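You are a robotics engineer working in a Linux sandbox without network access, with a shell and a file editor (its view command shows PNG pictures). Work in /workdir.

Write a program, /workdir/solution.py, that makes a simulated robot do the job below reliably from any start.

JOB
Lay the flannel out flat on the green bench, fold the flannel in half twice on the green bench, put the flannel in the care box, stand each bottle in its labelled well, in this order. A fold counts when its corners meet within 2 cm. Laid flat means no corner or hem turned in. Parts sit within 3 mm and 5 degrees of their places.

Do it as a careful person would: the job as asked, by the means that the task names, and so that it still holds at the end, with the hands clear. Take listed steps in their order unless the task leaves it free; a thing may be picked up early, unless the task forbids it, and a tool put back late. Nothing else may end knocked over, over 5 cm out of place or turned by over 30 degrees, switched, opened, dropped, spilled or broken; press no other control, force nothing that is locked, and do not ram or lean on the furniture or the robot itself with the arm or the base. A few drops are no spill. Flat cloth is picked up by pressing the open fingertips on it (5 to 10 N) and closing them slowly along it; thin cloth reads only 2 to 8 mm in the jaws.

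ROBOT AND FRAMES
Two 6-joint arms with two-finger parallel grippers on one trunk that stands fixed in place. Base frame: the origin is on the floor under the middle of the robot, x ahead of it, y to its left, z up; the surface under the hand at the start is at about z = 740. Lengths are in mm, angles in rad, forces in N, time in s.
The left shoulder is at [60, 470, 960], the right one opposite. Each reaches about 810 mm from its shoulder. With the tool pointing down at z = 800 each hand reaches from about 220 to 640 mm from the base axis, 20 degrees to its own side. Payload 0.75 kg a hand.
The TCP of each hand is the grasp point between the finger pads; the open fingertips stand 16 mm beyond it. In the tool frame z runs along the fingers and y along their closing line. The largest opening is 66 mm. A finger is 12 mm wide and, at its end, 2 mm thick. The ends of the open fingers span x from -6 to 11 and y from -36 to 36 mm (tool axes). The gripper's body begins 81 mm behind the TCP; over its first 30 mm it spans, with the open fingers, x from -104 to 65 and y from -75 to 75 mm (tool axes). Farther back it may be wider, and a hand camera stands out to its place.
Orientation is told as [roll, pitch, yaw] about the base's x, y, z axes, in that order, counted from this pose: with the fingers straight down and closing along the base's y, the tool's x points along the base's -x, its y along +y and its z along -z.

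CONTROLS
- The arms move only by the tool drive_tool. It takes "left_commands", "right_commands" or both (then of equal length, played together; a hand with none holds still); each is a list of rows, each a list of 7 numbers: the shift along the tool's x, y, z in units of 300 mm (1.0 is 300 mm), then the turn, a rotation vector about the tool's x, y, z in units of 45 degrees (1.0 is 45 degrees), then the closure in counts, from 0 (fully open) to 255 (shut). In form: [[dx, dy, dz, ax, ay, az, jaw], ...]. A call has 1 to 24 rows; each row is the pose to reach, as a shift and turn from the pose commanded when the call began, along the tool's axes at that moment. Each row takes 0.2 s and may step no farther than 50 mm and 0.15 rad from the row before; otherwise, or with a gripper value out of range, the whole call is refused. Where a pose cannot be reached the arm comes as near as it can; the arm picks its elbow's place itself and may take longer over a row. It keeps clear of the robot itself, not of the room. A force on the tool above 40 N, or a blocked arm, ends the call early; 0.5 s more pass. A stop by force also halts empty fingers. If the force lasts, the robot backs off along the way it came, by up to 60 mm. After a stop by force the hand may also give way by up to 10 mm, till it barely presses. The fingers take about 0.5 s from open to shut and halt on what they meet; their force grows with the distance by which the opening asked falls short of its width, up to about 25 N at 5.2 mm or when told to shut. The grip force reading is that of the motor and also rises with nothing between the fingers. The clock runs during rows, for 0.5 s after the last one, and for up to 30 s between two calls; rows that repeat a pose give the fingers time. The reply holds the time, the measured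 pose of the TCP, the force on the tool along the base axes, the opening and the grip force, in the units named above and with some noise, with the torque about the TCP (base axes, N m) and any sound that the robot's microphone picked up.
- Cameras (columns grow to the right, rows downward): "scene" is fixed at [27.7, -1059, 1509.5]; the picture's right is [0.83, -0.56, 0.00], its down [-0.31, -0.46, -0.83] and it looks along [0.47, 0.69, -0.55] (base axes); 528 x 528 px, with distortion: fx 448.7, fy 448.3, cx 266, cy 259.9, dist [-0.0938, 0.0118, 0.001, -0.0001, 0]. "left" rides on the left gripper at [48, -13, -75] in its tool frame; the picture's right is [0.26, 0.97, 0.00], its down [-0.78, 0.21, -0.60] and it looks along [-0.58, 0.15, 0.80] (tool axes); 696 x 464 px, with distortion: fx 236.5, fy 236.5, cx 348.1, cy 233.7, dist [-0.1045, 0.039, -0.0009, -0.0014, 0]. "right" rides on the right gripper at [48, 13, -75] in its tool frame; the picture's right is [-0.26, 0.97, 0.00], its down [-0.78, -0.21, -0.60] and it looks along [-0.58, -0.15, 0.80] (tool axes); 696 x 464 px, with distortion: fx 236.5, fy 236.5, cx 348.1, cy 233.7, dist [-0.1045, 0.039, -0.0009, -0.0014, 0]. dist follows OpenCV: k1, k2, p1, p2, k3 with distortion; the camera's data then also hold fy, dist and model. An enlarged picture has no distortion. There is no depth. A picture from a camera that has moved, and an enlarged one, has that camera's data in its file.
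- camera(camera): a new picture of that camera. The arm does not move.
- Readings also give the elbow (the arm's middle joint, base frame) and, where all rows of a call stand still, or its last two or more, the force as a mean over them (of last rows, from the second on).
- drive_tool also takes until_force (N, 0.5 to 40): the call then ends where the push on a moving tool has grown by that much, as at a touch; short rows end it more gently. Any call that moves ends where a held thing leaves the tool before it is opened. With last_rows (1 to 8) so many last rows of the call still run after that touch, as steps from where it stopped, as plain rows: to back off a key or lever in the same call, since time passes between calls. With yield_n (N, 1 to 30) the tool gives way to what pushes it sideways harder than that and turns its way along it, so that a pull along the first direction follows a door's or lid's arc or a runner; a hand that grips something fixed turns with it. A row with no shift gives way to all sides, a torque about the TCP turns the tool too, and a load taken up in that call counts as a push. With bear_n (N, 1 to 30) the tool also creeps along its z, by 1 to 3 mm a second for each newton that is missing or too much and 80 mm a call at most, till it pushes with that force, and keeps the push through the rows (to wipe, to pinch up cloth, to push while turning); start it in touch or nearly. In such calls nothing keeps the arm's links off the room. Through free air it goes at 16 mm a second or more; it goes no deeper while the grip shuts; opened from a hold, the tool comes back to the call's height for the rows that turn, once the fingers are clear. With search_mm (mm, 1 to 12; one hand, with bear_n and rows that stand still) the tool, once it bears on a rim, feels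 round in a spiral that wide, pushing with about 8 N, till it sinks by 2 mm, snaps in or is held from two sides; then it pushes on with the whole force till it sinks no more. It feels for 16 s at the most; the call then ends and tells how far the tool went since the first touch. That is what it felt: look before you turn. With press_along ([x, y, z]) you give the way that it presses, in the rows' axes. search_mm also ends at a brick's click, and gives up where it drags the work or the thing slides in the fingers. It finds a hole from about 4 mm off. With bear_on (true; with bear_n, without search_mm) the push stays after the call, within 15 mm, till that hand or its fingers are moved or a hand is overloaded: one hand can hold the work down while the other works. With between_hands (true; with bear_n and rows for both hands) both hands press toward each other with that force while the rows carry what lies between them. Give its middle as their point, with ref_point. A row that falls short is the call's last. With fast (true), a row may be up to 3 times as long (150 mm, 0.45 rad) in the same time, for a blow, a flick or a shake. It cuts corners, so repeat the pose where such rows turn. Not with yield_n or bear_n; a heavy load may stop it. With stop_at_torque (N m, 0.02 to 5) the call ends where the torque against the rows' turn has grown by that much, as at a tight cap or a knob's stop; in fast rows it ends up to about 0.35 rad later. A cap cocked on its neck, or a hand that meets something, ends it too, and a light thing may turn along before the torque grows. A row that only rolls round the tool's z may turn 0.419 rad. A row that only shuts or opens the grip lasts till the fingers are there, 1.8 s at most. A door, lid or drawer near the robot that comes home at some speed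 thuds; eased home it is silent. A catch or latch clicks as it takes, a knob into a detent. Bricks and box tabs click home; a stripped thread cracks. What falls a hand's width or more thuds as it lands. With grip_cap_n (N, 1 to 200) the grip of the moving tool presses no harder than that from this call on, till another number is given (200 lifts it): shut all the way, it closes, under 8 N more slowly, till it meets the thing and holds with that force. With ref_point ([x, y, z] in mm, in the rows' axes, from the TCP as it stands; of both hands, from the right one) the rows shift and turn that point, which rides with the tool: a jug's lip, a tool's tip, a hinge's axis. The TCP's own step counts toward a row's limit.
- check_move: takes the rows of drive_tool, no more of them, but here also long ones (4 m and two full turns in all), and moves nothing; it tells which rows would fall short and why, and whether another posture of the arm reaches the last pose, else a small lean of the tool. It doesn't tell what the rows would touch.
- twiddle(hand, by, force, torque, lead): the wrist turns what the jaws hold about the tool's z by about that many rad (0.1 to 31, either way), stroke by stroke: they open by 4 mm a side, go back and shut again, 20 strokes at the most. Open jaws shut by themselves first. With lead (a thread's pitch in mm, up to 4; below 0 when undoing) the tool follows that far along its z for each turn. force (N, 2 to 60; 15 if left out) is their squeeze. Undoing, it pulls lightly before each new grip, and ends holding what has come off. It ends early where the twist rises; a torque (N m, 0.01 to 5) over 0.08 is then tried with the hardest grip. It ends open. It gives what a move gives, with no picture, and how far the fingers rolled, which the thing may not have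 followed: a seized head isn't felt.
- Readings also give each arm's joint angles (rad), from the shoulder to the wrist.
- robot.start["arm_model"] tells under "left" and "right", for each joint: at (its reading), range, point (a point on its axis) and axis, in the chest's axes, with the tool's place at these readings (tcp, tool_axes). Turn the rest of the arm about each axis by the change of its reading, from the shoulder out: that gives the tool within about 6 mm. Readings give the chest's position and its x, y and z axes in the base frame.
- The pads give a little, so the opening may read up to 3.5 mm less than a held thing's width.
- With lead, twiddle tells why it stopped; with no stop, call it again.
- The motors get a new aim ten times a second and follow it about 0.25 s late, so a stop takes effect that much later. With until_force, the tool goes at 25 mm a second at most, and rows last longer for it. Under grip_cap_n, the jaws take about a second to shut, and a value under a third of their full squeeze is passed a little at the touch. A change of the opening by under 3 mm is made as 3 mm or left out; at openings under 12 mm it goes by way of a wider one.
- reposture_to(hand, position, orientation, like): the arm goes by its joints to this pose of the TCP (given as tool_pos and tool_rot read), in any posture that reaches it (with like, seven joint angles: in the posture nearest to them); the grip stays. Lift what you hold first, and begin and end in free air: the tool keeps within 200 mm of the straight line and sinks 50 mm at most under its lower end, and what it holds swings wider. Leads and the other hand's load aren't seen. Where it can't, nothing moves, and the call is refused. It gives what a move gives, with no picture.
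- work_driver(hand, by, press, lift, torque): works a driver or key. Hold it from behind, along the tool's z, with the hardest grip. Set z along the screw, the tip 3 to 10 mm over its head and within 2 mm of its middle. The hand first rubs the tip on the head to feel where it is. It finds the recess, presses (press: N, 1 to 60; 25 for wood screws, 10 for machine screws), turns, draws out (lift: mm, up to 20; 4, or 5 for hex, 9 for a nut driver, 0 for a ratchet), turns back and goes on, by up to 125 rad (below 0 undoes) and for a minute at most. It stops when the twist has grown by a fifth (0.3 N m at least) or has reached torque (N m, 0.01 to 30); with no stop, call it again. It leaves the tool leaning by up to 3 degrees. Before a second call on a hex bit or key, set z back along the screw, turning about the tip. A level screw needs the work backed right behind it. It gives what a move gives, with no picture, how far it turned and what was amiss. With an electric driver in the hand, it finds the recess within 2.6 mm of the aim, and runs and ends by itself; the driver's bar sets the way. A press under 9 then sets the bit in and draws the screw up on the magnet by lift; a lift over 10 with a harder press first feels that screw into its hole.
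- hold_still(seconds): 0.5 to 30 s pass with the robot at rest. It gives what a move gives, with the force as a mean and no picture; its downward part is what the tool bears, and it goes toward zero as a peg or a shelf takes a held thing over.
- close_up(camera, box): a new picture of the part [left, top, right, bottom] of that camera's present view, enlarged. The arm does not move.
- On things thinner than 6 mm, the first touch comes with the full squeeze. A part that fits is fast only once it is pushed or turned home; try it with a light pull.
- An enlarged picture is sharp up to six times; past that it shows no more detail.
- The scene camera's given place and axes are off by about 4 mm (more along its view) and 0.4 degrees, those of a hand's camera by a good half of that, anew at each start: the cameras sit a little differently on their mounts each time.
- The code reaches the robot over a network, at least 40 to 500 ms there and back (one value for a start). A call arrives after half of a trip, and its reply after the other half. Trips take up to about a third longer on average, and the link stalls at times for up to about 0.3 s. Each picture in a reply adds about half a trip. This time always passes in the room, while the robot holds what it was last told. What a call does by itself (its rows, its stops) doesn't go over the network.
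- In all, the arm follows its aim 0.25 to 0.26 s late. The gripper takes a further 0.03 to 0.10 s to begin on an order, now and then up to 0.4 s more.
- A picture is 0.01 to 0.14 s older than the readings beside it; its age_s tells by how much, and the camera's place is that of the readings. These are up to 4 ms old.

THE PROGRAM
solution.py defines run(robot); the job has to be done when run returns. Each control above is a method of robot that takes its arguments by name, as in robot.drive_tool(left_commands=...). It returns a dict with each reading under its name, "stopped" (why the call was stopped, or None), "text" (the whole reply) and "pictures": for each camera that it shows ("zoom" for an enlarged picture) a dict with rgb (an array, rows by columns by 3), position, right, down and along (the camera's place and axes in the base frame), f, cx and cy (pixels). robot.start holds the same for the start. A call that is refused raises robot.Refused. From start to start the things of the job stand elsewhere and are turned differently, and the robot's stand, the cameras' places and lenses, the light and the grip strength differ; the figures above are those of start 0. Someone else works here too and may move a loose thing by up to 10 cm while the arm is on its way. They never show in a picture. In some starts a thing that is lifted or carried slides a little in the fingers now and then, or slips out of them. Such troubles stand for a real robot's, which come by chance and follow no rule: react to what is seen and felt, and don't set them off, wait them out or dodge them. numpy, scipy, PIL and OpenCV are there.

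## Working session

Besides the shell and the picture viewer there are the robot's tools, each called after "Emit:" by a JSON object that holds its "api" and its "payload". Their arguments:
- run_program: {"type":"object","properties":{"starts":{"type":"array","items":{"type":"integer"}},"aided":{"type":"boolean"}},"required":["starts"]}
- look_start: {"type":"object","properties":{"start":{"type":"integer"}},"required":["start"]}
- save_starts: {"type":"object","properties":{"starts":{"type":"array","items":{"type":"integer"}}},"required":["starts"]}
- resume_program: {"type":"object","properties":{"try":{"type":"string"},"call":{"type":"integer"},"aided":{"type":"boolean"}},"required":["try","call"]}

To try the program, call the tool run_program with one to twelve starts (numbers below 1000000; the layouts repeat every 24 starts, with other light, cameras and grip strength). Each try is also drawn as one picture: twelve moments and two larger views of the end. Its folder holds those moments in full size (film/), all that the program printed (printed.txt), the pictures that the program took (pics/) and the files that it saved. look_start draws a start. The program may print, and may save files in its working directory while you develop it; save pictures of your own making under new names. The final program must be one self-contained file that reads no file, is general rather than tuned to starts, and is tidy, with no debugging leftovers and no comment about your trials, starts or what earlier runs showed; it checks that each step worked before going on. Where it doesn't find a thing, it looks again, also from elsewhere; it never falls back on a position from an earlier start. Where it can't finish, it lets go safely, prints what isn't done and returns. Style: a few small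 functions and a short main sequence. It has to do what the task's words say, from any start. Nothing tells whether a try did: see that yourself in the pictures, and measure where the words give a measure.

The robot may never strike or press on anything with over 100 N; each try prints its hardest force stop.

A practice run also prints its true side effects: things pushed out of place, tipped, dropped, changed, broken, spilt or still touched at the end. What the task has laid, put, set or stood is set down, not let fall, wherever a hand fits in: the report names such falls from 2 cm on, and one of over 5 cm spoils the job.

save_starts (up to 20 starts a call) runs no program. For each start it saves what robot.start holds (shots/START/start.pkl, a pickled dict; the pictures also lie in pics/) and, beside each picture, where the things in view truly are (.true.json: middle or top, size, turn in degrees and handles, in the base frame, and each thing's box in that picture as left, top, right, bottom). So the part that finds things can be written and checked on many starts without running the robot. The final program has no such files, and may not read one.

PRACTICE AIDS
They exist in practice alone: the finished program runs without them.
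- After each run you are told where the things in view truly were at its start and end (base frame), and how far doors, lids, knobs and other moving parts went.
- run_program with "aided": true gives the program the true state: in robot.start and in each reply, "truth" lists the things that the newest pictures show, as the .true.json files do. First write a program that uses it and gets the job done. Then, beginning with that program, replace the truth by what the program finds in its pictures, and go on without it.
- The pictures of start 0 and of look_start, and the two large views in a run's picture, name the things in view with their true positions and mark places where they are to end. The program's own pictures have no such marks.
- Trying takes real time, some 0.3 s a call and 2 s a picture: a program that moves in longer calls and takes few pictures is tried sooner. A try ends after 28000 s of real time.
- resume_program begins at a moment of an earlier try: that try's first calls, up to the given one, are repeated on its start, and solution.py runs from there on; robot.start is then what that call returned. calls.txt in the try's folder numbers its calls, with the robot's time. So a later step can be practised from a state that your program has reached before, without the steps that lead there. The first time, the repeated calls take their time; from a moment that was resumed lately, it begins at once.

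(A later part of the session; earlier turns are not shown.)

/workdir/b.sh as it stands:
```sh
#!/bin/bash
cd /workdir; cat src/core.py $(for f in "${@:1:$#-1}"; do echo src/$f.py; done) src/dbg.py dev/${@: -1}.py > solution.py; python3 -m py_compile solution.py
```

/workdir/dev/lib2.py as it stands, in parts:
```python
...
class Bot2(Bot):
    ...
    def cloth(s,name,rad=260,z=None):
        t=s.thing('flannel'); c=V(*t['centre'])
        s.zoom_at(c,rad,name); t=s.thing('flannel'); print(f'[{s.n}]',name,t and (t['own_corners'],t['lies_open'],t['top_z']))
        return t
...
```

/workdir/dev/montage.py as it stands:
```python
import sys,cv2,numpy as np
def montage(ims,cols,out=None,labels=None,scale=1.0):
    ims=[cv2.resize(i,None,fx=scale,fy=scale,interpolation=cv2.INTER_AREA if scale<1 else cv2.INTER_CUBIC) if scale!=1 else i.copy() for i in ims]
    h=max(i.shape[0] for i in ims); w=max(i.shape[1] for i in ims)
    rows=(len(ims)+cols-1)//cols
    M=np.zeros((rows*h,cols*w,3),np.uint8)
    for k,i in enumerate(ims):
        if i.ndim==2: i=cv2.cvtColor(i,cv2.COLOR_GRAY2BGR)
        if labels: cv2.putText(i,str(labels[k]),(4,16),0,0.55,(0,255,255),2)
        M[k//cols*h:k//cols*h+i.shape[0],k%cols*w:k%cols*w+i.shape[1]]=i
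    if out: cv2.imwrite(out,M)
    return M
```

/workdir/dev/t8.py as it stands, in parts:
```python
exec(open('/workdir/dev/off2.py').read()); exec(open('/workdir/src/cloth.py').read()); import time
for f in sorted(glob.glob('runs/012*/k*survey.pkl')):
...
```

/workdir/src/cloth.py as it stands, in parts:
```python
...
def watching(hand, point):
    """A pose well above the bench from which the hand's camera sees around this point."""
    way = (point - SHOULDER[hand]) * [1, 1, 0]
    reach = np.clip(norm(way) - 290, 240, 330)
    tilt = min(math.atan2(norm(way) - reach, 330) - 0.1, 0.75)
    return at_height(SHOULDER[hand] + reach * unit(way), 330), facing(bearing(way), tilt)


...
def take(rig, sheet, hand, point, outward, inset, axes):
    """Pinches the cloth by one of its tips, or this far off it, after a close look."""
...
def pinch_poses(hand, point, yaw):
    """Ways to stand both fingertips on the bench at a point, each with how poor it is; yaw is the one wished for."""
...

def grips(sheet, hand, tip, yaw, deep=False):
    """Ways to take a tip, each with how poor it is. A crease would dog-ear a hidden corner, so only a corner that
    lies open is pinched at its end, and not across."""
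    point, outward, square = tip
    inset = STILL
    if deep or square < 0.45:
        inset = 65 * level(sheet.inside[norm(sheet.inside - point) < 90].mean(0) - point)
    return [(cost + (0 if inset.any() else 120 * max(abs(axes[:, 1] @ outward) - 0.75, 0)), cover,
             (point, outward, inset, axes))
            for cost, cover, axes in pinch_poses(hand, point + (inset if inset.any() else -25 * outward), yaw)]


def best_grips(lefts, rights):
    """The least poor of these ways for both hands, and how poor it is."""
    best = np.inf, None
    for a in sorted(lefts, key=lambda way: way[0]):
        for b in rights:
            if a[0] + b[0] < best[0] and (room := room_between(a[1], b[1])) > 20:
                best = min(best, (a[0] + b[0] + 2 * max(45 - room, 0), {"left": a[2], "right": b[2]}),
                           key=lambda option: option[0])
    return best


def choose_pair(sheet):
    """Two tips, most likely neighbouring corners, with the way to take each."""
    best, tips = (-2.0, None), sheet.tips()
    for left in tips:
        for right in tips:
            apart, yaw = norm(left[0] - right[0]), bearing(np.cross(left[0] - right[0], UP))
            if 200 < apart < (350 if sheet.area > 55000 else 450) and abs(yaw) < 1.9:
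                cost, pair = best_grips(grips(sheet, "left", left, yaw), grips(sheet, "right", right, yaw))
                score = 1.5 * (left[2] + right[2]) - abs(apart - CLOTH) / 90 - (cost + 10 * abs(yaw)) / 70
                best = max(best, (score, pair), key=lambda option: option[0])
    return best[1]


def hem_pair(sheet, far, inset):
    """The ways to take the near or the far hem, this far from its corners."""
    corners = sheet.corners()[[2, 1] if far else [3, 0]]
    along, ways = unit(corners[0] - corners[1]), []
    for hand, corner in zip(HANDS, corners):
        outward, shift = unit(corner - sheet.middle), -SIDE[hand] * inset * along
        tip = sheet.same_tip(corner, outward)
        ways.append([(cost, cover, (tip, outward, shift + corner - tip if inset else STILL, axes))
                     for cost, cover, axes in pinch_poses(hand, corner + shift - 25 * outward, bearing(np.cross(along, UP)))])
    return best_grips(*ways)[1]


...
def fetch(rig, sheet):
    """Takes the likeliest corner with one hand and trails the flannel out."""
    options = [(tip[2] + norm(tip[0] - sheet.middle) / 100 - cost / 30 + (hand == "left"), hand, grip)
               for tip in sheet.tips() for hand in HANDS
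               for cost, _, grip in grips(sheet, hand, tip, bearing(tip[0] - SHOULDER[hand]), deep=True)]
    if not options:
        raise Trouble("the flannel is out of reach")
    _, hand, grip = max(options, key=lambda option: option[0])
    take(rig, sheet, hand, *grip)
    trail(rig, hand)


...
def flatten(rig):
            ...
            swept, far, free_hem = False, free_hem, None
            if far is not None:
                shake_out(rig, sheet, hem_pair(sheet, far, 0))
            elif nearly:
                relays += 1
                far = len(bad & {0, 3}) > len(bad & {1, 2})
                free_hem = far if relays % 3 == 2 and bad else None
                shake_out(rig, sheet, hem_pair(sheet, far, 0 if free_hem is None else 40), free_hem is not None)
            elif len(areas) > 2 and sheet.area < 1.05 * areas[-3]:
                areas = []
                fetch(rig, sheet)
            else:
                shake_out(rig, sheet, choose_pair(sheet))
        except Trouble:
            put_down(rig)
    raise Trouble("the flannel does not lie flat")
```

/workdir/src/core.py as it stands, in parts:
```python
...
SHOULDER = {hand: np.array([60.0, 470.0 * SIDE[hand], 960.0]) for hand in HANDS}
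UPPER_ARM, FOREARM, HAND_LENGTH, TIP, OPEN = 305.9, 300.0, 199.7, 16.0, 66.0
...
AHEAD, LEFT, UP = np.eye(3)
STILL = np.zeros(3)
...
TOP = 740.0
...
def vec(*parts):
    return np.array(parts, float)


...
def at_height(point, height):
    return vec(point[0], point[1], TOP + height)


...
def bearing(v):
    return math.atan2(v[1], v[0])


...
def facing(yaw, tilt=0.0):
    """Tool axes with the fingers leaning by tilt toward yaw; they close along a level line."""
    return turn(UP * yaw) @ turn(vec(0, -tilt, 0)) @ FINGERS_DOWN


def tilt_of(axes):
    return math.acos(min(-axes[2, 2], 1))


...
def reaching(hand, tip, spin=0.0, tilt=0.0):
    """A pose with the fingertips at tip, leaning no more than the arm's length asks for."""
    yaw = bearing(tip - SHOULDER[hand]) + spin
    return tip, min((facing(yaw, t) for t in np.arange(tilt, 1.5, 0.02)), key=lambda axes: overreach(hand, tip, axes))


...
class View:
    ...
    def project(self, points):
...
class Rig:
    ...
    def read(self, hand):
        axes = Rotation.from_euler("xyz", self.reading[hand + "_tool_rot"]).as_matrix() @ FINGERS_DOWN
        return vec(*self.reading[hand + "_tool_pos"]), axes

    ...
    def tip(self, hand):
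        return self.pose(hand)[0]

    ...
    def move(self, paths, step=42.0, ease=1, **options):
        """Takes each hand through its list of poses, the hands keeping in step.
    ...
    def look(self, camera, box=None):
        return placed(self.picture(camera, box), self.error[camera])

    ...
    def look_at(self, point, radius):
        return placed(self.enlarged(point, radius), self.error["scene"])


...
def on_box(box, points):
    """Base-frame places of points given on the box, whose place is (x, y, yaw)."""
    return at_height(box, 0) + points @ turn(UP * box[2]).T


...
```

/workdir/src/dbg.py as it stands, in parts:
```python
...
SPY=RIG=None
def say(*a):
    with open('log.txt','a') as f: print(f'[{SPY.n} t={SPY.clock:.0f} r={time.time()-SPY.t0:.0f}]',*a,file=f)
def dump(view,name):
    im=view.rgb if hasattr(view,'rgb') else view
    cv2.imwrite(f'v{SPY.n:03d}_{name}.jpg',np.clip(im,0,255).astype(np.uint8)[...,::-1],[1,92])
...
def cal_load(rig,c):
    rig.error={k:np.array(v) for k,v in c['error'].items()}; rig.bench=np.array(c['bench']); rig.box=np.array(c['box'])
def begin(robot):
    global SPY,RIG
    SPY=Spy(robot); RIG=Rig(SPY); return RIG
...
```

View /workdir/dev/m1.png

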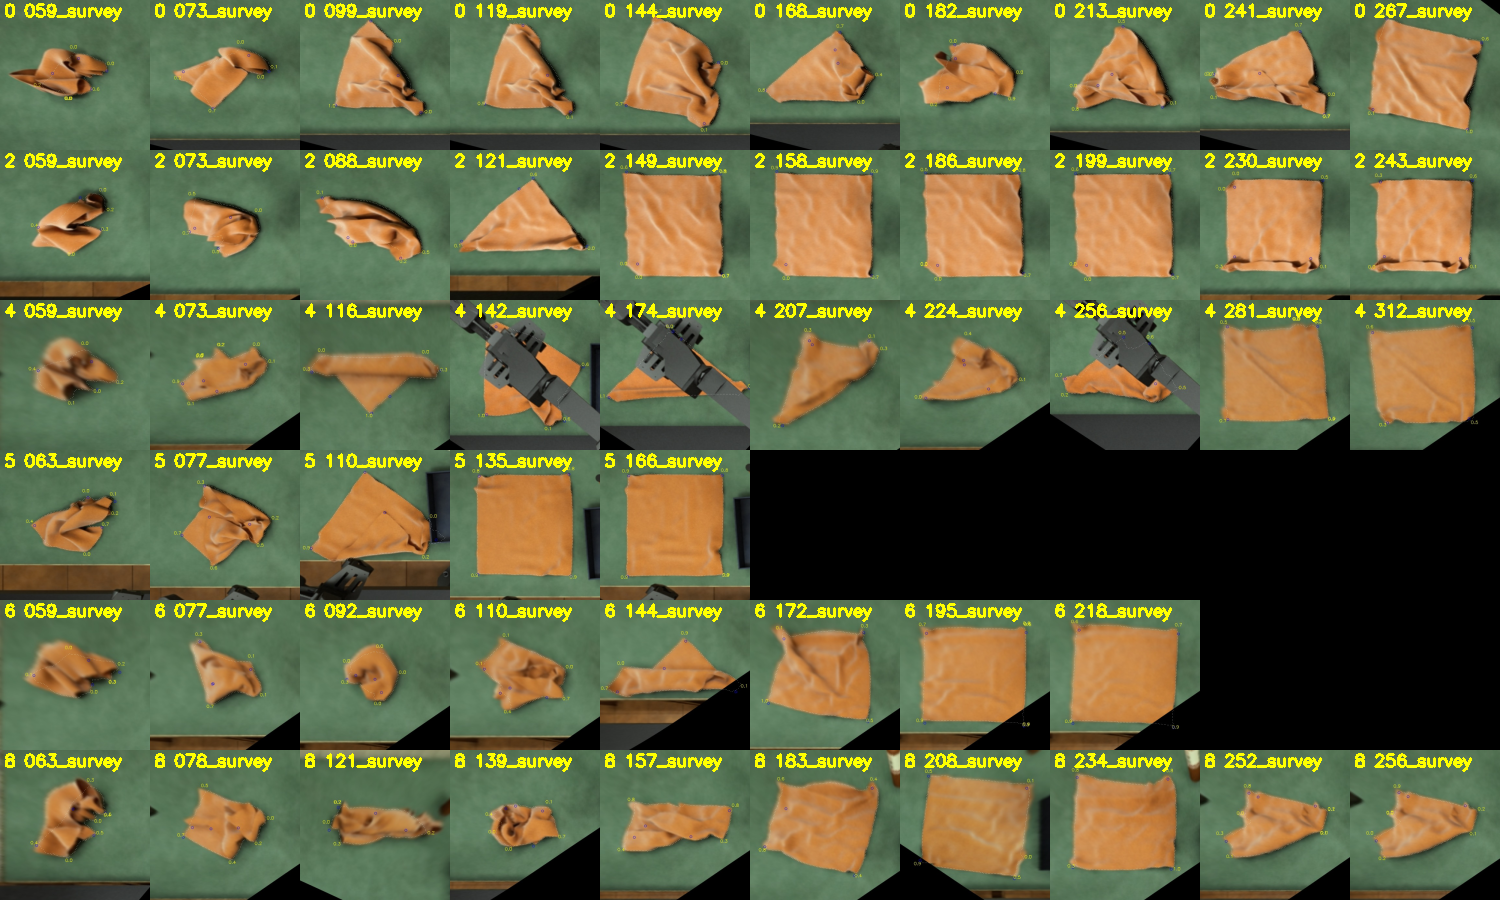

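View /workdir/dev/m0.png

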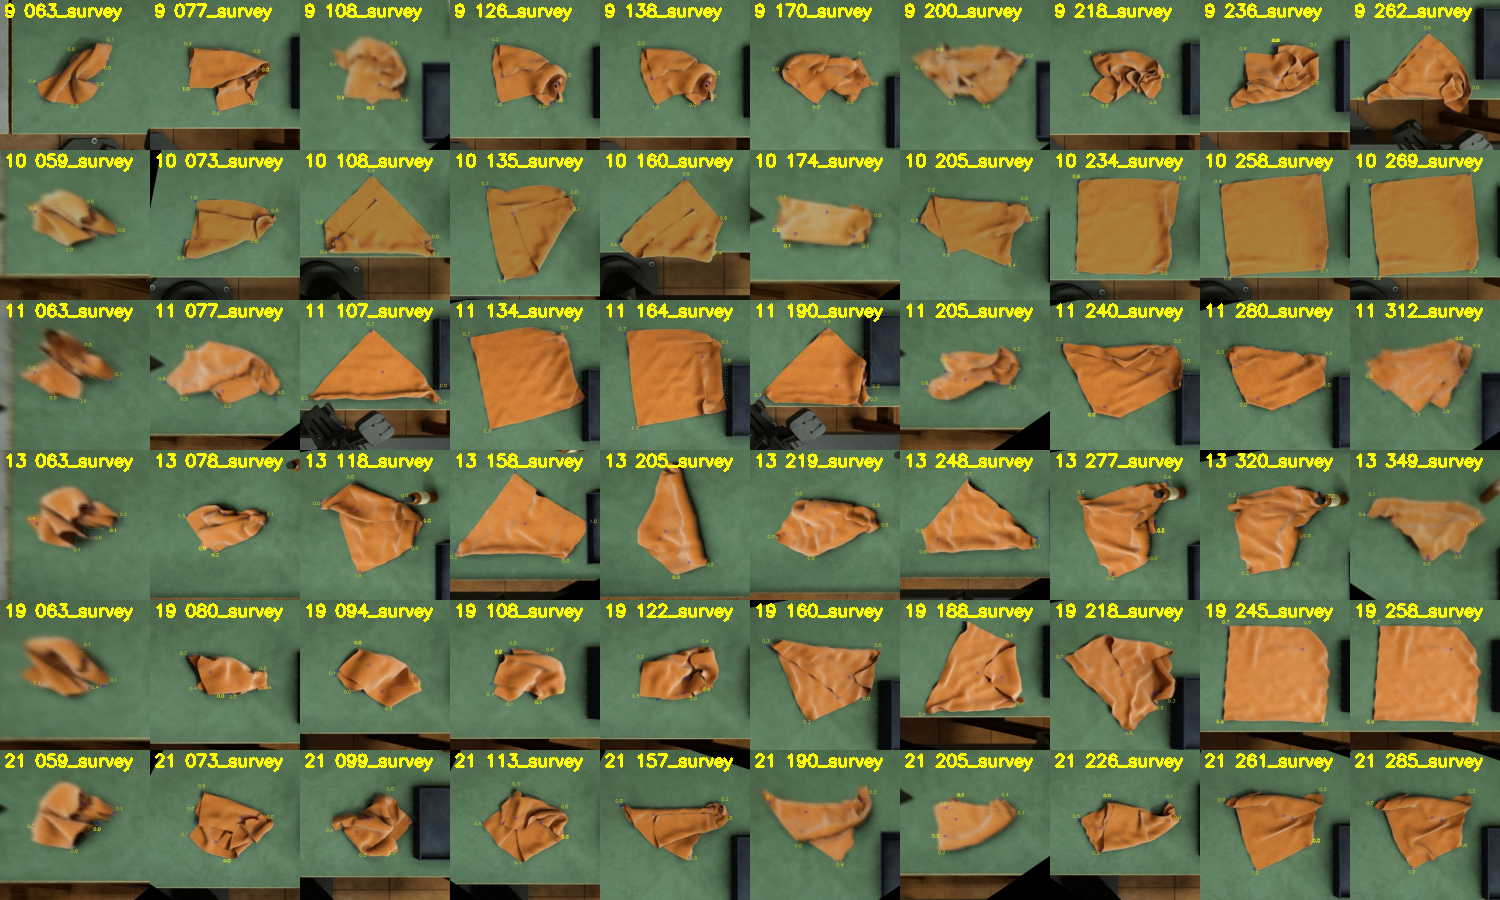

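```bash
cd /workdir && python3 - <<'E'
s=open('/workdir/src/cloth.py').read()
i=s.index('def grips('); j=s.index('def best_grips(')
s=s[:i]+'''def grips(hand, point, outward, yaw, inset=STILL):
    """The like for pinching a tip, each with what take() needs."""
    return [(cost, cover, (point, outward, inset, axes))
            for cost, cover, axes in pinch_poses(hand, point + inset - 25 * outward, yaw)]


'''+s[j:]
s=s.replace('''if 200 < apart < (350''','''if 170 < apart < (350''')
s=s.replace('''best_grips(grips(sheet, "left", left, yaw), grips(sheet, "right", right, yaw))''','''best_grips(grips("left", *left[:2], yaw), grips("right", *right[:2], yaw))''')
s=s.replace('''        ways.append([(cost, cover, (tip, outward, shift + corner - tip if inset else STILL, axes))
                     for cost, cover, axes in pinch_poses(hand, corner + shift - 25 * outward, bearing(np.cross(along, UP)))])
''','''        ways.append(grips(hand, tip, outward, bearing(np.cross(along, UP)), shift + corner - tip if inset else STILL))
''')
s=s.replace('''grips(sheet, hand, tip, bearing(tip[0] - SHOULDER[hand]), deep=True)]''','''grips(hand, *tip[:2], bearing(tip[0] - SHOULDER[hand]))]''')
s=s.replace('''elif len(areas) > 2 and sheet.area < 1.05 * areas[-3]:''','''elif len(areas) > 2 and sheet.area < min(1.05 * areas[-3], 65000):''')
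open('/workdir/src/cloth.py','w').write(s)
E
sed -i 's/^ROUNDS = .*/ROUNDS = 14/' src/core.py; grep -n "^def " dev/fl.py; sed -n '/^def fold1k/,/^def [a-z]*[^k](/p' dev/fl.py | head -70; sed -n '/^def hemax/,/^$/p;/^def rows_to/,/^$/p;/^def pinchm/,/^$/p' dev/fl.py | head -60
```

```text
1:def corner_near(sheet, point):
13:def rest(rig, hands, n=2, **k):
15:def take_q(rig, hand, point, along, yaw, gap, inset, side, tilt=0.0, press=6.0):
28:def aim2(rig, points, yaws, tilt=0.0):
41:def pinch2(rig, places, axes, gap, inward, share=0.8, press=6.0):
53:def opening(rig,hands,gap=30): rig.drive({h: [(Z0,Z0, g) for g in np.linspace(4, gap, 5)] for h in hands},may_stop=True)
54:def meet():
56:def pinchn(rig,poses,gap,press=6.0):
63:def strip(sheet):
66:def rolled(way,lean):
69:def down(rig,h): return (-UP @ rig.read(h)[1]).tolist()
70:def bear(rig,h,rows,n): return rig.drive({h:rows},may_stop=True,bear_n=n,press_along=down(rig,h))
71:def fit_tilt(h,p,yaw,t=0.0):
74:def spread(rig,hands,gap,n=3,outward=None):
77:def rows_to(rig,stations,**k):
85:def dab(rig,h,p,ax,n=4):
88:def leaned(hand, tip, axes, R=560):
94:def resid(rig,goals,tag): say(tag,[(h[0],(rig.tip(h)-g[0]).round(1).tolist(),round(float(np.degrees(norm(turn_between(g[1],rig.pose(h)[1])))),1),rig.reading[h+'_ft_force'],rig.reading[h+'_finger_gap']) for h,g in goals.items()])
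95:def pinchs(rig,poses,gap,press=6.0):
104:def pinchm(rig,poses,gap,press=6.0):
112:def hem_grip(rig,h,p,inward,gap,outside=4,press=6.0,share=1.0,tilt=0.0,roll=0.0):
122:def quad(sheet):
135:def fold1(rig,c,y0,gap=44,inset=14,taut=3):
149:def sideways(way,lean,hand):
154:def fold1k(rig,c,y0,gap=44,inset=14,taut=3,tilt=.5):
168:def gaps(rig): return [rig.reading[h+'_finger_gap'] for h in HANDS]
169:def hemax(s,lean,b=.4): return turn(Y*s)@turn(X*lean)@facing(0,b)
170:def shut(rig,h,gap,n=8): rig.drive({h:[(Z0,Z0,g) for g in np.linspace(gap,0,n)]+[(Z0,Z0,0)]*2},may_stop=True)
def fold1k(rig,c,y0,gap=44,inset=14,taut=3,tilt=.5):
    "fold 1, keeping hold"
    mids={'left':(c[2]+c[3])/2,'right':(c[0]+c[1])/2}
    across=unit((mids['left']-mids['right'])*[1,1,0])
    places={h:mids[h]-SIDE[h]*across*inset for h in HANDS}
    axes={h:facing(bearing(-SIDE[h]*across),tilt) for h in HANDS}
    rig.move({h:[(at_height(places[h],130)+SIDE[h]*50*Y,axes[h])] for h in HANDS})
    pinchm(rig,{h:(places[h],axes[h]) for h in HANDS},gap); snap(rig,'held1',None,200)
    half=(norm(places['left']-places['right'])+taut)/2; mid=(rig.tip('left')+rig.tip('right'))/2
    def at(x,z,lean=0,y=y0,way=Y): return {h:leaned(h,at_height(vec(x,y,0)+SIDE[h]*half*way,z),turn(-Y*lean)@facing(bearing(-SIDE[h]*way),tilt)) for h in HANDS}
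    L=159-gap/2; lean=.3
    carry(rig,[at(mid[0],40,0,mid[1],across),at(mid[0],L+50,0,mid[1],across),at(540,L+45,lean)],22); rig.settle(at(540,L+20,lean),2,.1); snap(rig,'hang1',vec(540,y0,820),200)
    rows_to(rig,[at(470,L+6,lean),at(385,L-45,lean),at(370,L-60,lean),at(370,L-60,lean)],fast=True)
    carry(rig,[at(325,22,0)],18)
def gaps(rig): return [rig.reading[h+'_finger_gap'] for h in HANDS]
def rows_to(rig,stations,**k):
    "one row per station"
    sh={}
    for h in stations[0]:
        tcp,a=rig.read(h); sh[h]=[]
        for s in stations:
            g=rig.as_read(h,*s[h]); sh[h].append((g[0]-tcp,turn_between(a,g[1]),rig.gap[h]))
    return rig.drive(sh,**k)
def dab(rig,h,p,ax,n=4):
    rig.gap[h]=0; rig.move({h:[(at_height(p,32),ax)]}); rig.settle({h:(at_height(p,22)-2*toward(bearing(p-SHOULDER[h])),ax)})
    bear(rig,h,[(Z0,Z0,0)]*12,n); t=rig.tip(h); rig.move({h:[(at_height(t,45),ax)]}); return t
def leaned(hand, tip, axes, R=560):
    about = np.cross(unit((tip - SHOULDER[hand]) * [1, 1, 0]), UP)
    for lean in np.arange(0, 1.3, 0.02):
        a=turn(about * lean) @ axes
        if norm(tip-215.7*a[:,2]-SHOULDER[hand])<=R: break
    return tip, a
def resid(rig,goals,tag): say(tag,[(h[0],(rig.tip(h)-g[0]).round(1).tolist(),round(float(np.degrees(norm(turn_between(g[1],rig.pose(h)[1])))),1),rig.reading[h+'_ft_force'],rig.reading[h+'_finger_gap']) for h,g in goals.items()])
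def pinchs(rig,poses,gap,press=6.0):
    hands=list(poses); rig.gap.update({h:gap for h in hands})
    rig.move({h: [(at_height(p,60),a),(at_height(p,22),a)] for h,(p,a) in poses.items()})
    g={h: (at_height(p,16)-2*toward(bearing(p-SHOULDER[h])),a) for h,(p,a) in poses.items()}
    rig.settle(g); resid(rig,poses,'above')
    for h in hands: bear(rig,h,[(Z0,Z0,gap)]*10,press); resid(rig,poses,'touch '+h)
    gaps = [gap] * 3 + [*np.linspace(gap, 0, 11)] + [0.0] * 2
    if rig.drive({h: [(Z0,Z0,g) for g in gaps] for h in hands}, may_stop=True, bear_n=press, press_along=unit(np.sum([down(rig,h) for h in hands],0)).tolist()): rest(rig,hands,3,may_stop=True)
    resid(rig,poses,'shut')
def pinchm(rig,poses,gap,press=6.0):
def pinchm(rig,poses,gap,press=6.0):
    hands=list(poses); rig.gap.update({h:gap for h in hands})
    hands=list(poses); rig.gap.update({h:gap for h in hands})
    low={h:11+11*math.sin(tilt_of(a)) for h,(p,a) in poses.items()}
    low={h:11+11*math.sin(tilt_of(a)) for h,(p,a) in poses.items()}
    rig.move({h: [(at_height(p,60),a),(at_height(p,low[h]+10),a)] for h,(p,a) in poses.items()})
    rig.move({h: [(at_height(p,60),a),(at_height(p,low[h]+10),a)] for h,(p,a) in poses.items()})
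    rig.settle({h: (at_height(p,low[h]),a) for h,(p,a) in poses.items()}); resid(rig,poses,'above')
    rig.settle({h: (at_height(p,low[h]),a) for h,(p,a) in poses.items()}); resid(rig,poses,'above')
    gaps = [gap] * 9 + [*np.linspace(gap, 0, 13)] + [0.0] * 2
    gaps = [gap] * 9 + [*np.linspace(gap, 0, 13)] + [0.0] * 2
    if rig.drive({h: [(Z0,Z0,g) for g in gaps] for h in hands}, may_stop=True, bear_n=press, press_along=unit(np.sum([down(rig,h) for h in hands],0)).tolist()): rest(rig,hands,3,may_stop=True)
    if rig.drive({h: [(Z0,Z0,g) for g in gaps] for h in hands}, may_stop=True, bear_n=press, press_along=unit(np.sum([down(rig,h) for h in hands],0)).tolist()): rest(rig,hands,3,may_stop=True)
    resid(rig,poses,'shut')
    resid(rig,poses,'shut')
def hem_grip(rig,h,p,inward,gap,outside=4,press=6.0,share=1.0,tilt=0.0,roll=0.0):
def hem_grip(rig,h,p,inward,gap,outside=4,press=6.0,share=1.0,tilt=0.0,roll=0.0):
    "outer finger on the bench; the inner finger stays put"
    "outer finger on the bench; the inner finger stays put"
    yaw=bearing(inward)+math.pi/2
    yaw=bearing(inward)+math.pi/2
    if toward(yaw)@(p-SHOULDER[h])<0: yaw+=math.pi
    if toward(yaw)@(p-SHOULDER[h])<0: yaw+=math.pi
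    ax=turn(np.cross(inward,UP)*roll)@facing(yaw,tilt); c=at_height(p+inward*(gap/2-outside),0); rig.gap[h]=gap
    ax=turn(np.cross(inward,UP)*roll)@facing(yaw,tilt); c=at_height(p+inward*(gap/2-outside),0); rig.gap[h]=gap
    low=12+11*math.sin(tilt)
    low=12+11*math.sin(tilt)
    rig.move({h:[(at_height(c,90),ax),(at_height(c,low+10),ax)]}); rig.settle({h:(at_height(c,low),ax)}); resid(rig,{h:(c,ax)},'above')
    rig.move({h:[(at_height(c,90),ax),(at_height(c,low+10),ax)]}); rig.settle({h:(at_height(c,low),ax)}); resid(rig,{h:(c,ax)},'above')
    gaps=[gap]*8+[*np.linspace(gap,0,14)]+[0.0]*2
    gaps=[gap]*8+[*np.linspace(gap,0,14)]+[0.0]*2
    if bear(rig,h,[(inward*share*(gap-g)/2,Z0,g) for g in gaps],press): rest(rig,[h],3,may_stop=True)
```

```bash
cd /workdir && for e in e25 e26 e28 e29 e31 e32; do echo "## $e"; cat dev/$e.py; done
```

```text
## e25
def run(robot):
    rig=begin(robot); cal_load(rig,CAL)
    c=quad(survey(rig,vec(500,60,740))); say(c[:,:2].tolist())
    fold1k(rig,c,40); snap(rig,'fold1',None,200); meet()
    opening(rig,['right'],36); rise(rig,['right'],90); snap(rig,'one',None,200); meet()
    t=rig.tip('left'); say('left tip',t)
    l=(at_height(t+vec(8,-4,0),55),facing(-math.pi/2,.7)); rig.move({'left':[l]},12); rig.settle({'left':l}); snap(rig,'raised',at_height(t,30),130); meet()
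    r=(at_height(t+vec(6,-70,0),40),facing(math.pi/2,.7)); rig.gap['right']=50
    rig.move({'right':[(r[0]+vec(0,-50,65),r[1])]}); dump(rig.look('right'),'cam')
    rig.move({'right':[r]},15); rig.settle({'right':r}); dump(rig.look('right'),'cam'); snap(rig,'astride',at_height(t,30),130)
    rig.drive({'right':[(Z0,Z0,g) for g in np.linspace(50,0,8)]+[(Z0,Z0,0)]*2},may_stop=True); say(gaps(rig)); dump(rig.look('right'),'cam'); snap(rig,'taken',at_height(t,30),130); meet()
    opening(rig,['left'],36); rig.move({'left':[(l[0]+vec(0,60,50),l[1])]},20)
    L=sideways(-Y,.95,'left'); rig.gap['left']=50
    rig.move({'left':[(at_height(t+vec(50,90,0),70),L)]}); snap(rig,'ready',at_height(t,30),130); dump(rig.look('left'),'lcam'); meet()
    rig.move({'right':[(r[0]+vec(0,0,35),turn(-Y*.4)@r[1])]},12); snap(rig,'up',at_height(t,30),130); dump(rig.look('left'),'lcam'); meet()
## e26
def run(robot):
    rig=begin(robot); cal_load(rig,CAL); t=vec(324,184.5,765); rig.gap['right']=0; rig.gap['left']=66
    r,ra=rig.pose('right'); say('r',r)
    rig.move({'right':[(at_height(r+vec(5,-5,0),75),ra)]},12)
    g=(at_height(t+vec(16,-16,0),36),hemax(.7,-1.1))
    rig.move({'left':[(g[0]+vec(0,80,15),g[1])]}); snap(rig,'up',at_height(t,30),130); dump(rig.look('left'),'lcam'); meet()
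    rig.move({'left':[(g[0]+vec(0,50,0),g[1]),g]},15); rig.settle({'left':g}); dump(rig.look('left'),'lcam'); snap(rig,'astride',at_height(t,30),130)
    shut(rig,'left',66); say(gaps(rig)); dump(rig.look('left'),'lcam'); snap(rig,'taken',at_height(t,30),130); meet()
    rig.move({'right':[(at_height(r+vec(0,0,0),35),ra)],'left':[(at_height(t+vec(55,-5,0),42),hemax(0,-.9))]},12); snap(rig,'flat',at_height(t,30),130); meet()
    opening(rig,['right'],36); rig.move({'right':[(at_height(r+vec(0,-40,0),100),ra),watching('right',vec(390,100,740))]}); snap(rig,'alone',None,200); meet()
    rig.move({'left':[(at_height(vec(388,340,0),32),hemax(0,-.9))]},20,ease=5); snap(rig,'dragged',None,200); dump(rig.look('left'),'lcam'); dump(rig.look('right'),'rcam'); meet(); state(rig,'left','held')
## e28
def run(robot):
    rig=begin(robot); cal_load(rig,CAL); h='left'; rig.gap['right']=0; rig.gap[h]=66; B=.3
    r,ra=rig.pose('right'); p,a=rig.pose(h)
    def low(p,a): return a[:,1]*np.sign(a[2,1])
    say('lower tip',p-33*low(p,a))
    def by_lower(x,y,z,a,gap=66): return at_height(vec(x,y,0),z)+gap/2*low(0,a),a
    rig.move({h:[by_lower(345,180,8,hemax(.3,-1.0,B)),by_lower(380,182,7,hemax(0,-.95,B)),by_lower(412,182,7,hemax(0,-.95,B))],
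              'right':[(at_height(r,z),ra) for z in (62,48,36)]},10)
    g=by_lower(412,182,6,hemax(0,-.95,B)); rig.settle({h:g}); dump(rig.look(h),'lcam'); snap(rig,'slid',vec(390,190,760),130); meet()
    n=low(*g); gs=list(np.linspace(66,0,12))+[0,0]
    rig.drive({h:[(-n*(66-x)*.3,Z0,x) for x in gs]},may_stop=True); say(gaps(rig)); dump(rig.look(h),'lcam'); snap(rig,'taken',vec(390,190,760),130); meet(); state(rig,h,'held')
    opening(rig,['right'],36); rig.move({'right':[(at_height(r+vec(0,-40,0),100),ra),watching('right',vec(390,100,740))]})
    t=rig.tip(h)
    rig.move({h:[(at_height(vec(t[0]+8,340,0),32),hemax(0,-.9,B))]},20,ease=5); snap(rig,'dragged',None,200); meet(); state(rig,'left','held')
    t=rig.tip(h); c=own(); far=c[2]; near=(c[0]+c[1])/2; dx=far[0]-near[0]; y=far[1]+(near[1]-t[1])+5
    def at(f,y,z,l): return leaned(h,at_height(vec(t[0]+dx*f,y,0),z),hemax(0,l,B))
    rig.move({h:[at(.1,315,85,-.5),at(.45,225,128,-.1)]},20,ease=5); snap(rig,'top',None,170)
    rig.move({h:[at(.75,160,105,.25),at(1,y+5,48,.5)]},18,ease=5); snap(rig,'near',None,130); meet()
    rig.settle({h:at(1,y,26,.5)},2,.1); snap(rig,'end',None,130); meet(); state(rig,h,'end')
    opening(rig,[h],26); snap(rig,'open',None,130); meet()
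    rig.move({h:[at(1,y-45,45,.5),at(1,y-50,120,.4)]},12); park(rig); snap(rig,'fold2',None,130); meet()
## e29
def run(robot):
    rig=begin(robot); cal_load(rig,CAL); h='left'; rig.gap[h]=0; t=rig.tip(h); B=.3
    def at(y,z,l): return leaned(h,at_height(vec(t[0]-12*(339-y)/260,y,0),z),hemax(0,l,B))
    rig.move({h:[at(325,58,-.4),at(292,72,.15)]},14,ease=3); snap(rig,'top',None,170)
    rig.move({h:[at(250,68,.45),at(215,66,.5)]},14,ease=3); snap(rig,'over',None,150); meet()
    rig.move({h:[at(150,66,.5)]},14,ease=3); snap(rig,'near',None,130); meet()
    rig.move({h:[at(85,45,.5)]},14,ease=3)
    rig.settle({h:at(80,24,.5)},2,.1); snap(rig,'end',None,130); meet(); state(rig,h,'end')
    opening(rig,[h],26); snap(rig,'open',None,130); meet()
    rig.move({h:[at(45,45,.45),at(45,120,.4)]},12); park(rig); snap(rig,'fold2',None,130); meet()
## e31
def run(robot):
    rig=begin(robot); cal_load(rig,CAL); B=.3
    c=quad(survey(rig,vec(380,120,740))); say(c[:,:2].tolist()); meet()
    m=c.mean(0); h='left'; rig.gap[h]=66
    y0=-.75+math.pi/2
    A=facing(y0); rig.move({h:[(at_height(m,120),A),(at_height(m,30),A)]}); rig.settle({h:(at_height(m,20),A)})
    bear(rig,h,[(Z0,Z0,66)]*10,4); state(rig,h,'press'); snap(rig,'pressed',None,130); meet()
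    t=rig.tip(h)
    for half in range(2):
        st=[{h:(at_height(t+X*40*f,t[2]-TOP),facing(y0-math.pi*f))} for f in (half+np.arange(1,17)/16)/2]
        rows_to(rig,st,may_stop=True,bear_n=4,press_along=down(rig,h)); state(rig,h,'turned'); snap(rig,'turned',None,130); meet()
    say(rig.reading['left_joint angles'])
    rig.move({h:[(at_height(rig.tip(h),100),rig.pose(h)[1])]}); snap(rig,'free',None,130); meet()
    c=quad(survey(rig,vec(420,120,740))); say(c[:,:2].tolist()); meet()
## e32
def run(robot):
    rig=begin(robot); cal_load(rig,CAL); B=.0
    c=quad(survey(rig,vec(420,120,740))); say(c[:,:2].tolist()); meet()
    k=(c[0]+c[1])/2; inw=np.cross(UP,unit(c[1]-c[0])); psi=bearing(inw)-math.pi/2
    def ax(psi,lean): return turn(UP*psi)@hemax(0,lean,B)
    A=ax(psi,.95); n=A[:,1]*np.sign(A[2,1]); G=50
    def by_lower(i,z): return at_height(k+i*inw,z)+G/2*n,A
    L=facing(bearing(-inw),.4); p=k+80*inw; rig.gap['right']=G; rig.gap['left']=66
    rig.move({'left':[(at_height(p,120),L),(at_height(p,30),L)],'right':[by_lower(-60,120),by_lower(-25,25)]})
    rig.settle({'left':(at_height(p,22),L),'right':by_lower(-20,8)})
    bear(rig,'left',[(Z0,Z0,66)]*10,4); state(rig,'left','press')
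    h='right'; dump(rig.look(h),'rcam'); snap(rig,'pressed',None,130); meet()
    bear(rig,h,[(Z0,Z0,G)]*8,2); say('lower',rig.tip(h)-G/2*n,rig.reading['right_ft_force'])
    bear(rig,h,[(inw*d,Z0,G) for d in np.linspace(3,42,12)],2); say('lower',rig.tip(h)-G/2*n,rig.reading['right_ft_force']); dump(rig.look(h),'rcam'); snap(rig,'under',None,130); meet()
    gs=list(np.linspace(G,0,12))+[0,0]
    rig.drive({h:[(-n*(G-x)*.3,Z0,x) for x in gs]},may_stop=True); say(gaps(rig)); dump(rig.look(h),'rcam'); snap(rig,'shut',None,130); meet(); state(rig,h,'shut')
    rig.move({'left':[(at_height(p+40*Y,120),L),watching('left',vec(380,0,740))]})
    t=rig.tip(h); box=rig.box
    def at(y,z,lean): return leaned(h,on_box(box,vec(0,y,z)),ax(box[2],lean))
    rig.move({h:[(at_height(t-30*inw,35),A),at(250,40,.95),at(150,62,.95)]},25,ease=5); snap(rig,'before',on_box(box,vec(0,160,30)),170); meet()
    rig.move({h:[at(70,62,.95),at(10,55,.9)]},15,ease=5); snap(rig,'over',on_box(box,vec(0,60,30)),170); meet()
    rig.move({h:[at(-35,45,.85),at(-58,24,.8)]},12,ease=5); snap(rig,'down',on_box(box,vec(0,0,20)),150); meet()
    opening(rig,[h],28); rig.move({h:[at(-95,58,.8),at(-105,130,.4)]},12); park(rig); snap(rig,'boxed',on_box(box,vec(0,0,20)),150); meet(); say(box)
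```

```bash
cd /workdir && ls runs | sed -n 30,46p | tr '\n' ' '; python3 - <<'E'
import glob,cv2,sys,os
sys.path.insert(0,'dev')
from montage import montage
ims=[];labs=[]
for r in ('034','036','038','040','042','043'):
    for f in sorted(glob.glob(f'runs/{r}_start2/v*.jpg')):
        n=os.path.basename(f)
        if 'cam' in n: continue
        i=cv2.imread(f); ims.append(cv2.resize(i,(400,400))); labs.append(r+n[4:-4])
print(labs)
keep=[i for i,l in enumerate(labs)]
montage(ims[:42],7,'dev/m0.png',labs[:42],0.55)
E
for r in 034 036 038 040; do grep -v CAL runs/${r}_start2/log.txt | cut -c1-170 | grep -v -E "above|meet" | tail -12; done
```

```text
010_start5 010_start9 011_start12 011_start2 012_start0 012_start12 012_start14 012_start2 012_start4 012_start9 013_start2 014_start2 015_start2 016_start2 017_start2 018_start2 019_start2 ['034_held1', '034_hang1', '034_fold1', '034_one', '034_raised', '034_astride', '034_taken', '034_ready', '034_up', '036_up', '036_astride', '036_taken', '036_flat', '036_alone', '036_dragged', '038_slid', '038_taken', '038_dragged', '038_top', '038_near', '038_end', '038_open', '038_fold2', '040_top', '040_over', '040_near', '040_end', '040_open', '040_fold2', '042_pressed', '042_turned', '042_turned', '042_free', '043_pressed', '043_under', '043_shut', '043_before', '043_over', '043_down', '043_boxed']
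[26 t=405 r=69] corner distances [  1.  21. 310. 311. 316. 317.]
[26 t=405 r=69] left tip [324.3 184.5 765. ]
[29 t=408 r=77] raised [[448, 203, 741], [443, 196, 759], [450, -114, 742], [449, -113, 741]] open 0.46 top 808.0
[29 t=408 r=77] corner distances [  2.  20. 310. 311. 316. 317.]
[39 t=418 r=100] astride [[447, 204, 741], [441, 198, 759], [449, -112, 742], [449, -111, 741]] open 0.46 top 809.0
[40 t=422 r=107] [2.1, 2.1]
[42 t=422 r=111] taken [[437, 208, 741], [432, 201, 760], [449, -108, 742], [448, -107, 741]] open 0.44 top 809.0
[42 t=422 r=111] corner distances [  2.  21. 309. 310. 315. 316.]
[46 t=431 r=131] ready [[438, 209, 741], [433, 202, 760], [448, -106, 742], [447, -105, 741]] open 0.44 top 806.0
[47 t=431 r=134] corner distances [  1.  21. 308. 309. 314. 315.]
[49 t=433 r=140] up [[400, 219, 741], [398, 212, 759], [442, -91, 742], [442, -90, 741]] open 0.41 top 832.0
[50 t=433 r=143] corner distances [  1.  19. 306. 307. 312. 313.]
[5 t=435 r=13] corner distances [  2.  18. 307. 308. 314. 315.]
[13 t=444 r=32] astride [[409, 214, 741], [407, 207, 758], [444, -98, 742], [444, -97, 741]] open 0.4 top 837.0
[14 t=451 r=47] [2.4, 2.1]
[16 t=451 r=50] taken [[402, 214, 741], [402, 207, 756], [444, -96, 742], [444, -95, 741]] open 0.39 top 838.0
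[16 t=451 r=50] corner distances [  1.  17. 305. 306. 312. 313.]
[18 t=454 r=58] flat [[431, 220, 744], [435, 210, 747], [442, -95, 742], [442, -94, 741]] open 0.4 top 812.0
[18 t=454 r=58] corner distances [  1.  11. 304. 305. 314. 315.]
[21 t=461 r=75] alone [[442, 220, 749], [445, 212, 752], [441, -95, 742], [441, -94, 741]] open 0.43 top 804.0
[21 t=461 r=75] corner distances [  1.   9. 306. 307. 314. 315.]
[23 t=465 r=87] dragged [[467, 373, 753], [472, 366, 767], [476, 57, 742], [476, 58, 741]] open 0.48 top 795.0
[25 t=465 r=91] corner distances [  1.  16. 309. 310. 315. 316.]
[25 t=465 r=91] held left tip [388.3 339.3 776. ] tilt 56 gap 2.4 F [-4.6, -1.5, 4.3]
[12 t=464 r=52] corner distances [  2.  10. 304. 305. 311. 313.]
[12 t=464 r=52] held left tip [415.8 338.7 764. ] tilt 54 gap 2.4 F [-3.8, -1.2, -2.1]
[14 t=468 r=64] top [[460, 254, 884], [460, 234, 881], [451, 49, 743], [451, 48, 741]] open 0.34 top 894.0
[16 t=472 r=78] near [[459, 56, 798], [450, 47, 787], [451, 48, 743], [451, 47, 741]] open 0.24 top 811.0
[16 t=472 r=78] corner distances [ 2. 17. 44. 46. 56. 58.]
[22 t=478 r=95] end [[452, 48, 779], [449, 48, 773], [450, 45, 742], [451, 47, 741]] open 0.24 top 791.0
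[22 t=478 r=95] corner distances [ 2.  7. 31. 32. 37. 38.]
[22 t=478 r=95] end left tip [403.   66.9 767.2] tilt 32 gap 2.4 F [-7.9, 15.9, 2.4]
[24 t=481 r=102] open [[450, 39, 768], [445, 35, 765], [450, 45, 742], [451, 47, 741]] open 0.25 top 780.0
[24 t=481 r=102] corner distances [ 2.  7. 26. 27. 27. 28.]
[27 t=488 r=113] fold2 [[450, 32, 750], [446, 28, 749], [450, 45, 742], [451, 47, 741]] open 0.26 top 774.0
[27 t=488 r=113] corner distances [ 2.  6. 15. 18. 19. 21.]
[3 t=468 r=11] top [[470, 306, 831], [466, 299, 826], [451, 49, 743], [452, 48, 741]] open 0.43 top 840.0
[5 t=471 r=22] over [[467, 210, 812], [462, 199, 806], [451, 49, 743], [452, 48, 741]] open 0.35 top 827.0
[5 t=471 r=22] corner distances [  2.  13. 163. 165. 176. 178.]
[7 t=474 r=32] near [[459, 130, 812], [445, 121, 804], [451, 49, 743], [452, 48, 741]] open 0.29 top 826.0
[7 t=474 r=32] corner distances [  2.  18.  95.  97. 107. 109.]
[14 t=482 r=57] end [[456, 70, 778], [452, 68, 772], [452, 47, 742], [452, 49, 741]] open 0.25 top 783.0
[14 t=482 r=57] corner distances [ 2.  7. 36. 37. 43. 43.]
[14 t=482 r=57] end left tip [404.   80.4 762.7] tilt 33 gap 2.4 F [-7.0, 12.5, 1.3]
[16 t=485 r=66] open [[453, 52, 767], [445, 47, 764], [451, 48, 742], [452, 49, 741]] open 0.26 top 775.0
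[16 t=485 r=66] corner distances [ 2. 10. 23. 24. 25. 26.]
[19 t=492 r=76] fold2 [[455, 48, 753], [450, 44, 753], [451, 47, 742], [452, 49, 741]] open 0.26 top 757.0
[19 t=492 r=76] corner distances [ 2.  6. 11. 12. 12. 13.]
```

View /workdir/dev/m0.png

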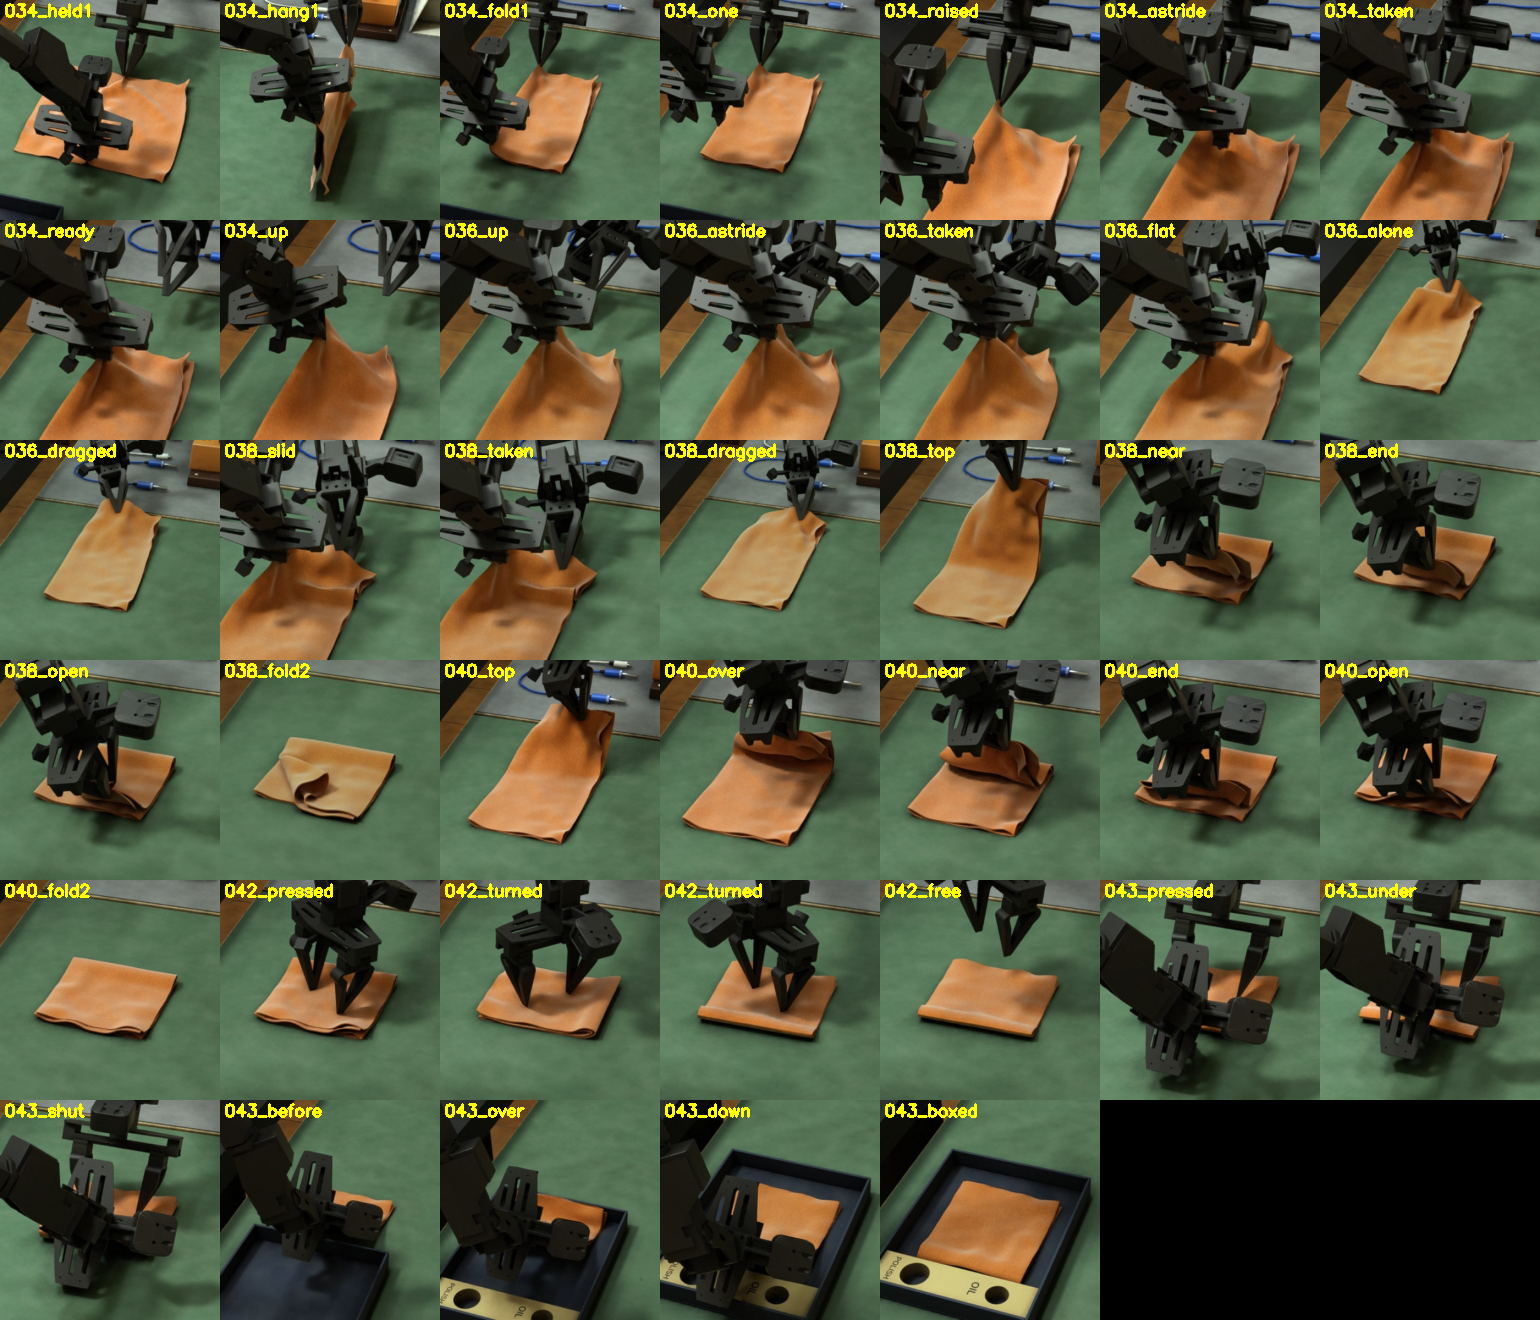

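```bash
cd /workdir && cat > dev/g12.py <<'E'
def run(robot):
    rig=begin(robot); cal_load(rig,CAL); h='right'
    rig.gap[h]=OPEN
    for n in ('polish bottle','oil bottle'):
        b=SPY.truth.get(n); say(n,b)
    P={'polish':vec(616,-368,TOP),'oil':vec(696,-484,TOP)}
    rig.move({h:[watching(h,vec(650,-400,TOP))]}); v=rig.look(h); dump(v,'watch')
    for n,p in P.items():
        t,a=reaching(h,at_height(p,65)); say(n,tilt_of(a))
        rig.move({h:[(t-110*a[:,2]+20*UP,a)]}); v=rig.look(h); dump(v,n); keep(n,v)
        u=v.project(at_height(p,50)); dump(rig.look(h,[u[0]-80,u[1]-80,u[0]+80,u[1]+80]),n+'zoom')
        dump(rig.look_at(at_height(p,50),80),n+'scene')
        rig.move({h:[watching(h,vec(650,-400,TOP))]})
    w=on_box(rig.box,vec(0,-130,26))
    for dx,z in ((-100,150),(-60,110)):
        rig.move({h:[(at_height(w+dx*X,z),facing(0,0))]}); v=rig.look(h); dump(v,'wells'); keep('wells',v)
    say({k:v for k,v in SPY.truth.items() if 'box' in k or 'bottle' in k})
E
cat > dev/x.py <<'E'
E
sed -i 's/rig=begin(robot); cal_load(rig,CAL); h=/rig=setup(robot); h=/' dev/g12.py; ./b.sh cloth g12
```

```text
(no output)
```

Emit:
{"api": "run_program", "payload": {"starts": [2], "aided": true}}

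```text
start 2: the program ran to its end; ended at 97 s after 71 calls; force stops 0; side effects: none; picture: runs/058_start2/film.png
truly, at the start (base frame, mm): flannel middle [394.0, 102.0, 763.0], its own corners [[455.0, 103.0, 741.0], [478.0, 40.0, 763.0], [357.0, 38.0, 741.0], [364.0, 232.0, 741.0]], 24% lying open; green bench top [498.0, -130.0, 740.0], turned -90.0 degrees; care box top [368.0, -394.0, 744.0], turned -90.0 degrees; polish bottle middle [616.0, -368.0, 791.0], turned 53.0 degrees; oil bottle middle [696.0, -484.0, 785.0], turned -8.0 degrees; care box middle [368.0, -420.0, 756.0], turned -90.0 degrees
truly, at the end (base frame, mm): flannel middle [394.0, 102.0, 763.0], its own corners [[455.0, 103.0, 741.0], [478.0, 40.0, 763.0], [357.0, 38.0, 741.0], [364.0, 232.0, 741.0]], 24% lying open; green bench top [498.0, -130.0, 740.0], turned -90.0 degrees; care box top [368.0, -394.0, 744.0], turned -90.0 degrees; polish bottle middle [616.0, -368.0, 791.0], turned 53.0 degrees; oil bottle middle [696.0, -484.0, 785.0], turned -8.0 degrees; care box middle [368.0, -420.0, 756.0], turned -90.0 degrees; blue plug middle [416.0, 540.0, 747.0], turned -90.0 degrees; blue lead middle [299.0, 600.0, 743.0]; blue plug middle [416.0, 660.0, 747.0], turned -90.0 degrees; white plug middle [410.0, 709.0, 746.0], turned -90.0 degrees; saddle middle [408.0, -930.0, 747.0], turned -95.0 degrees
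```

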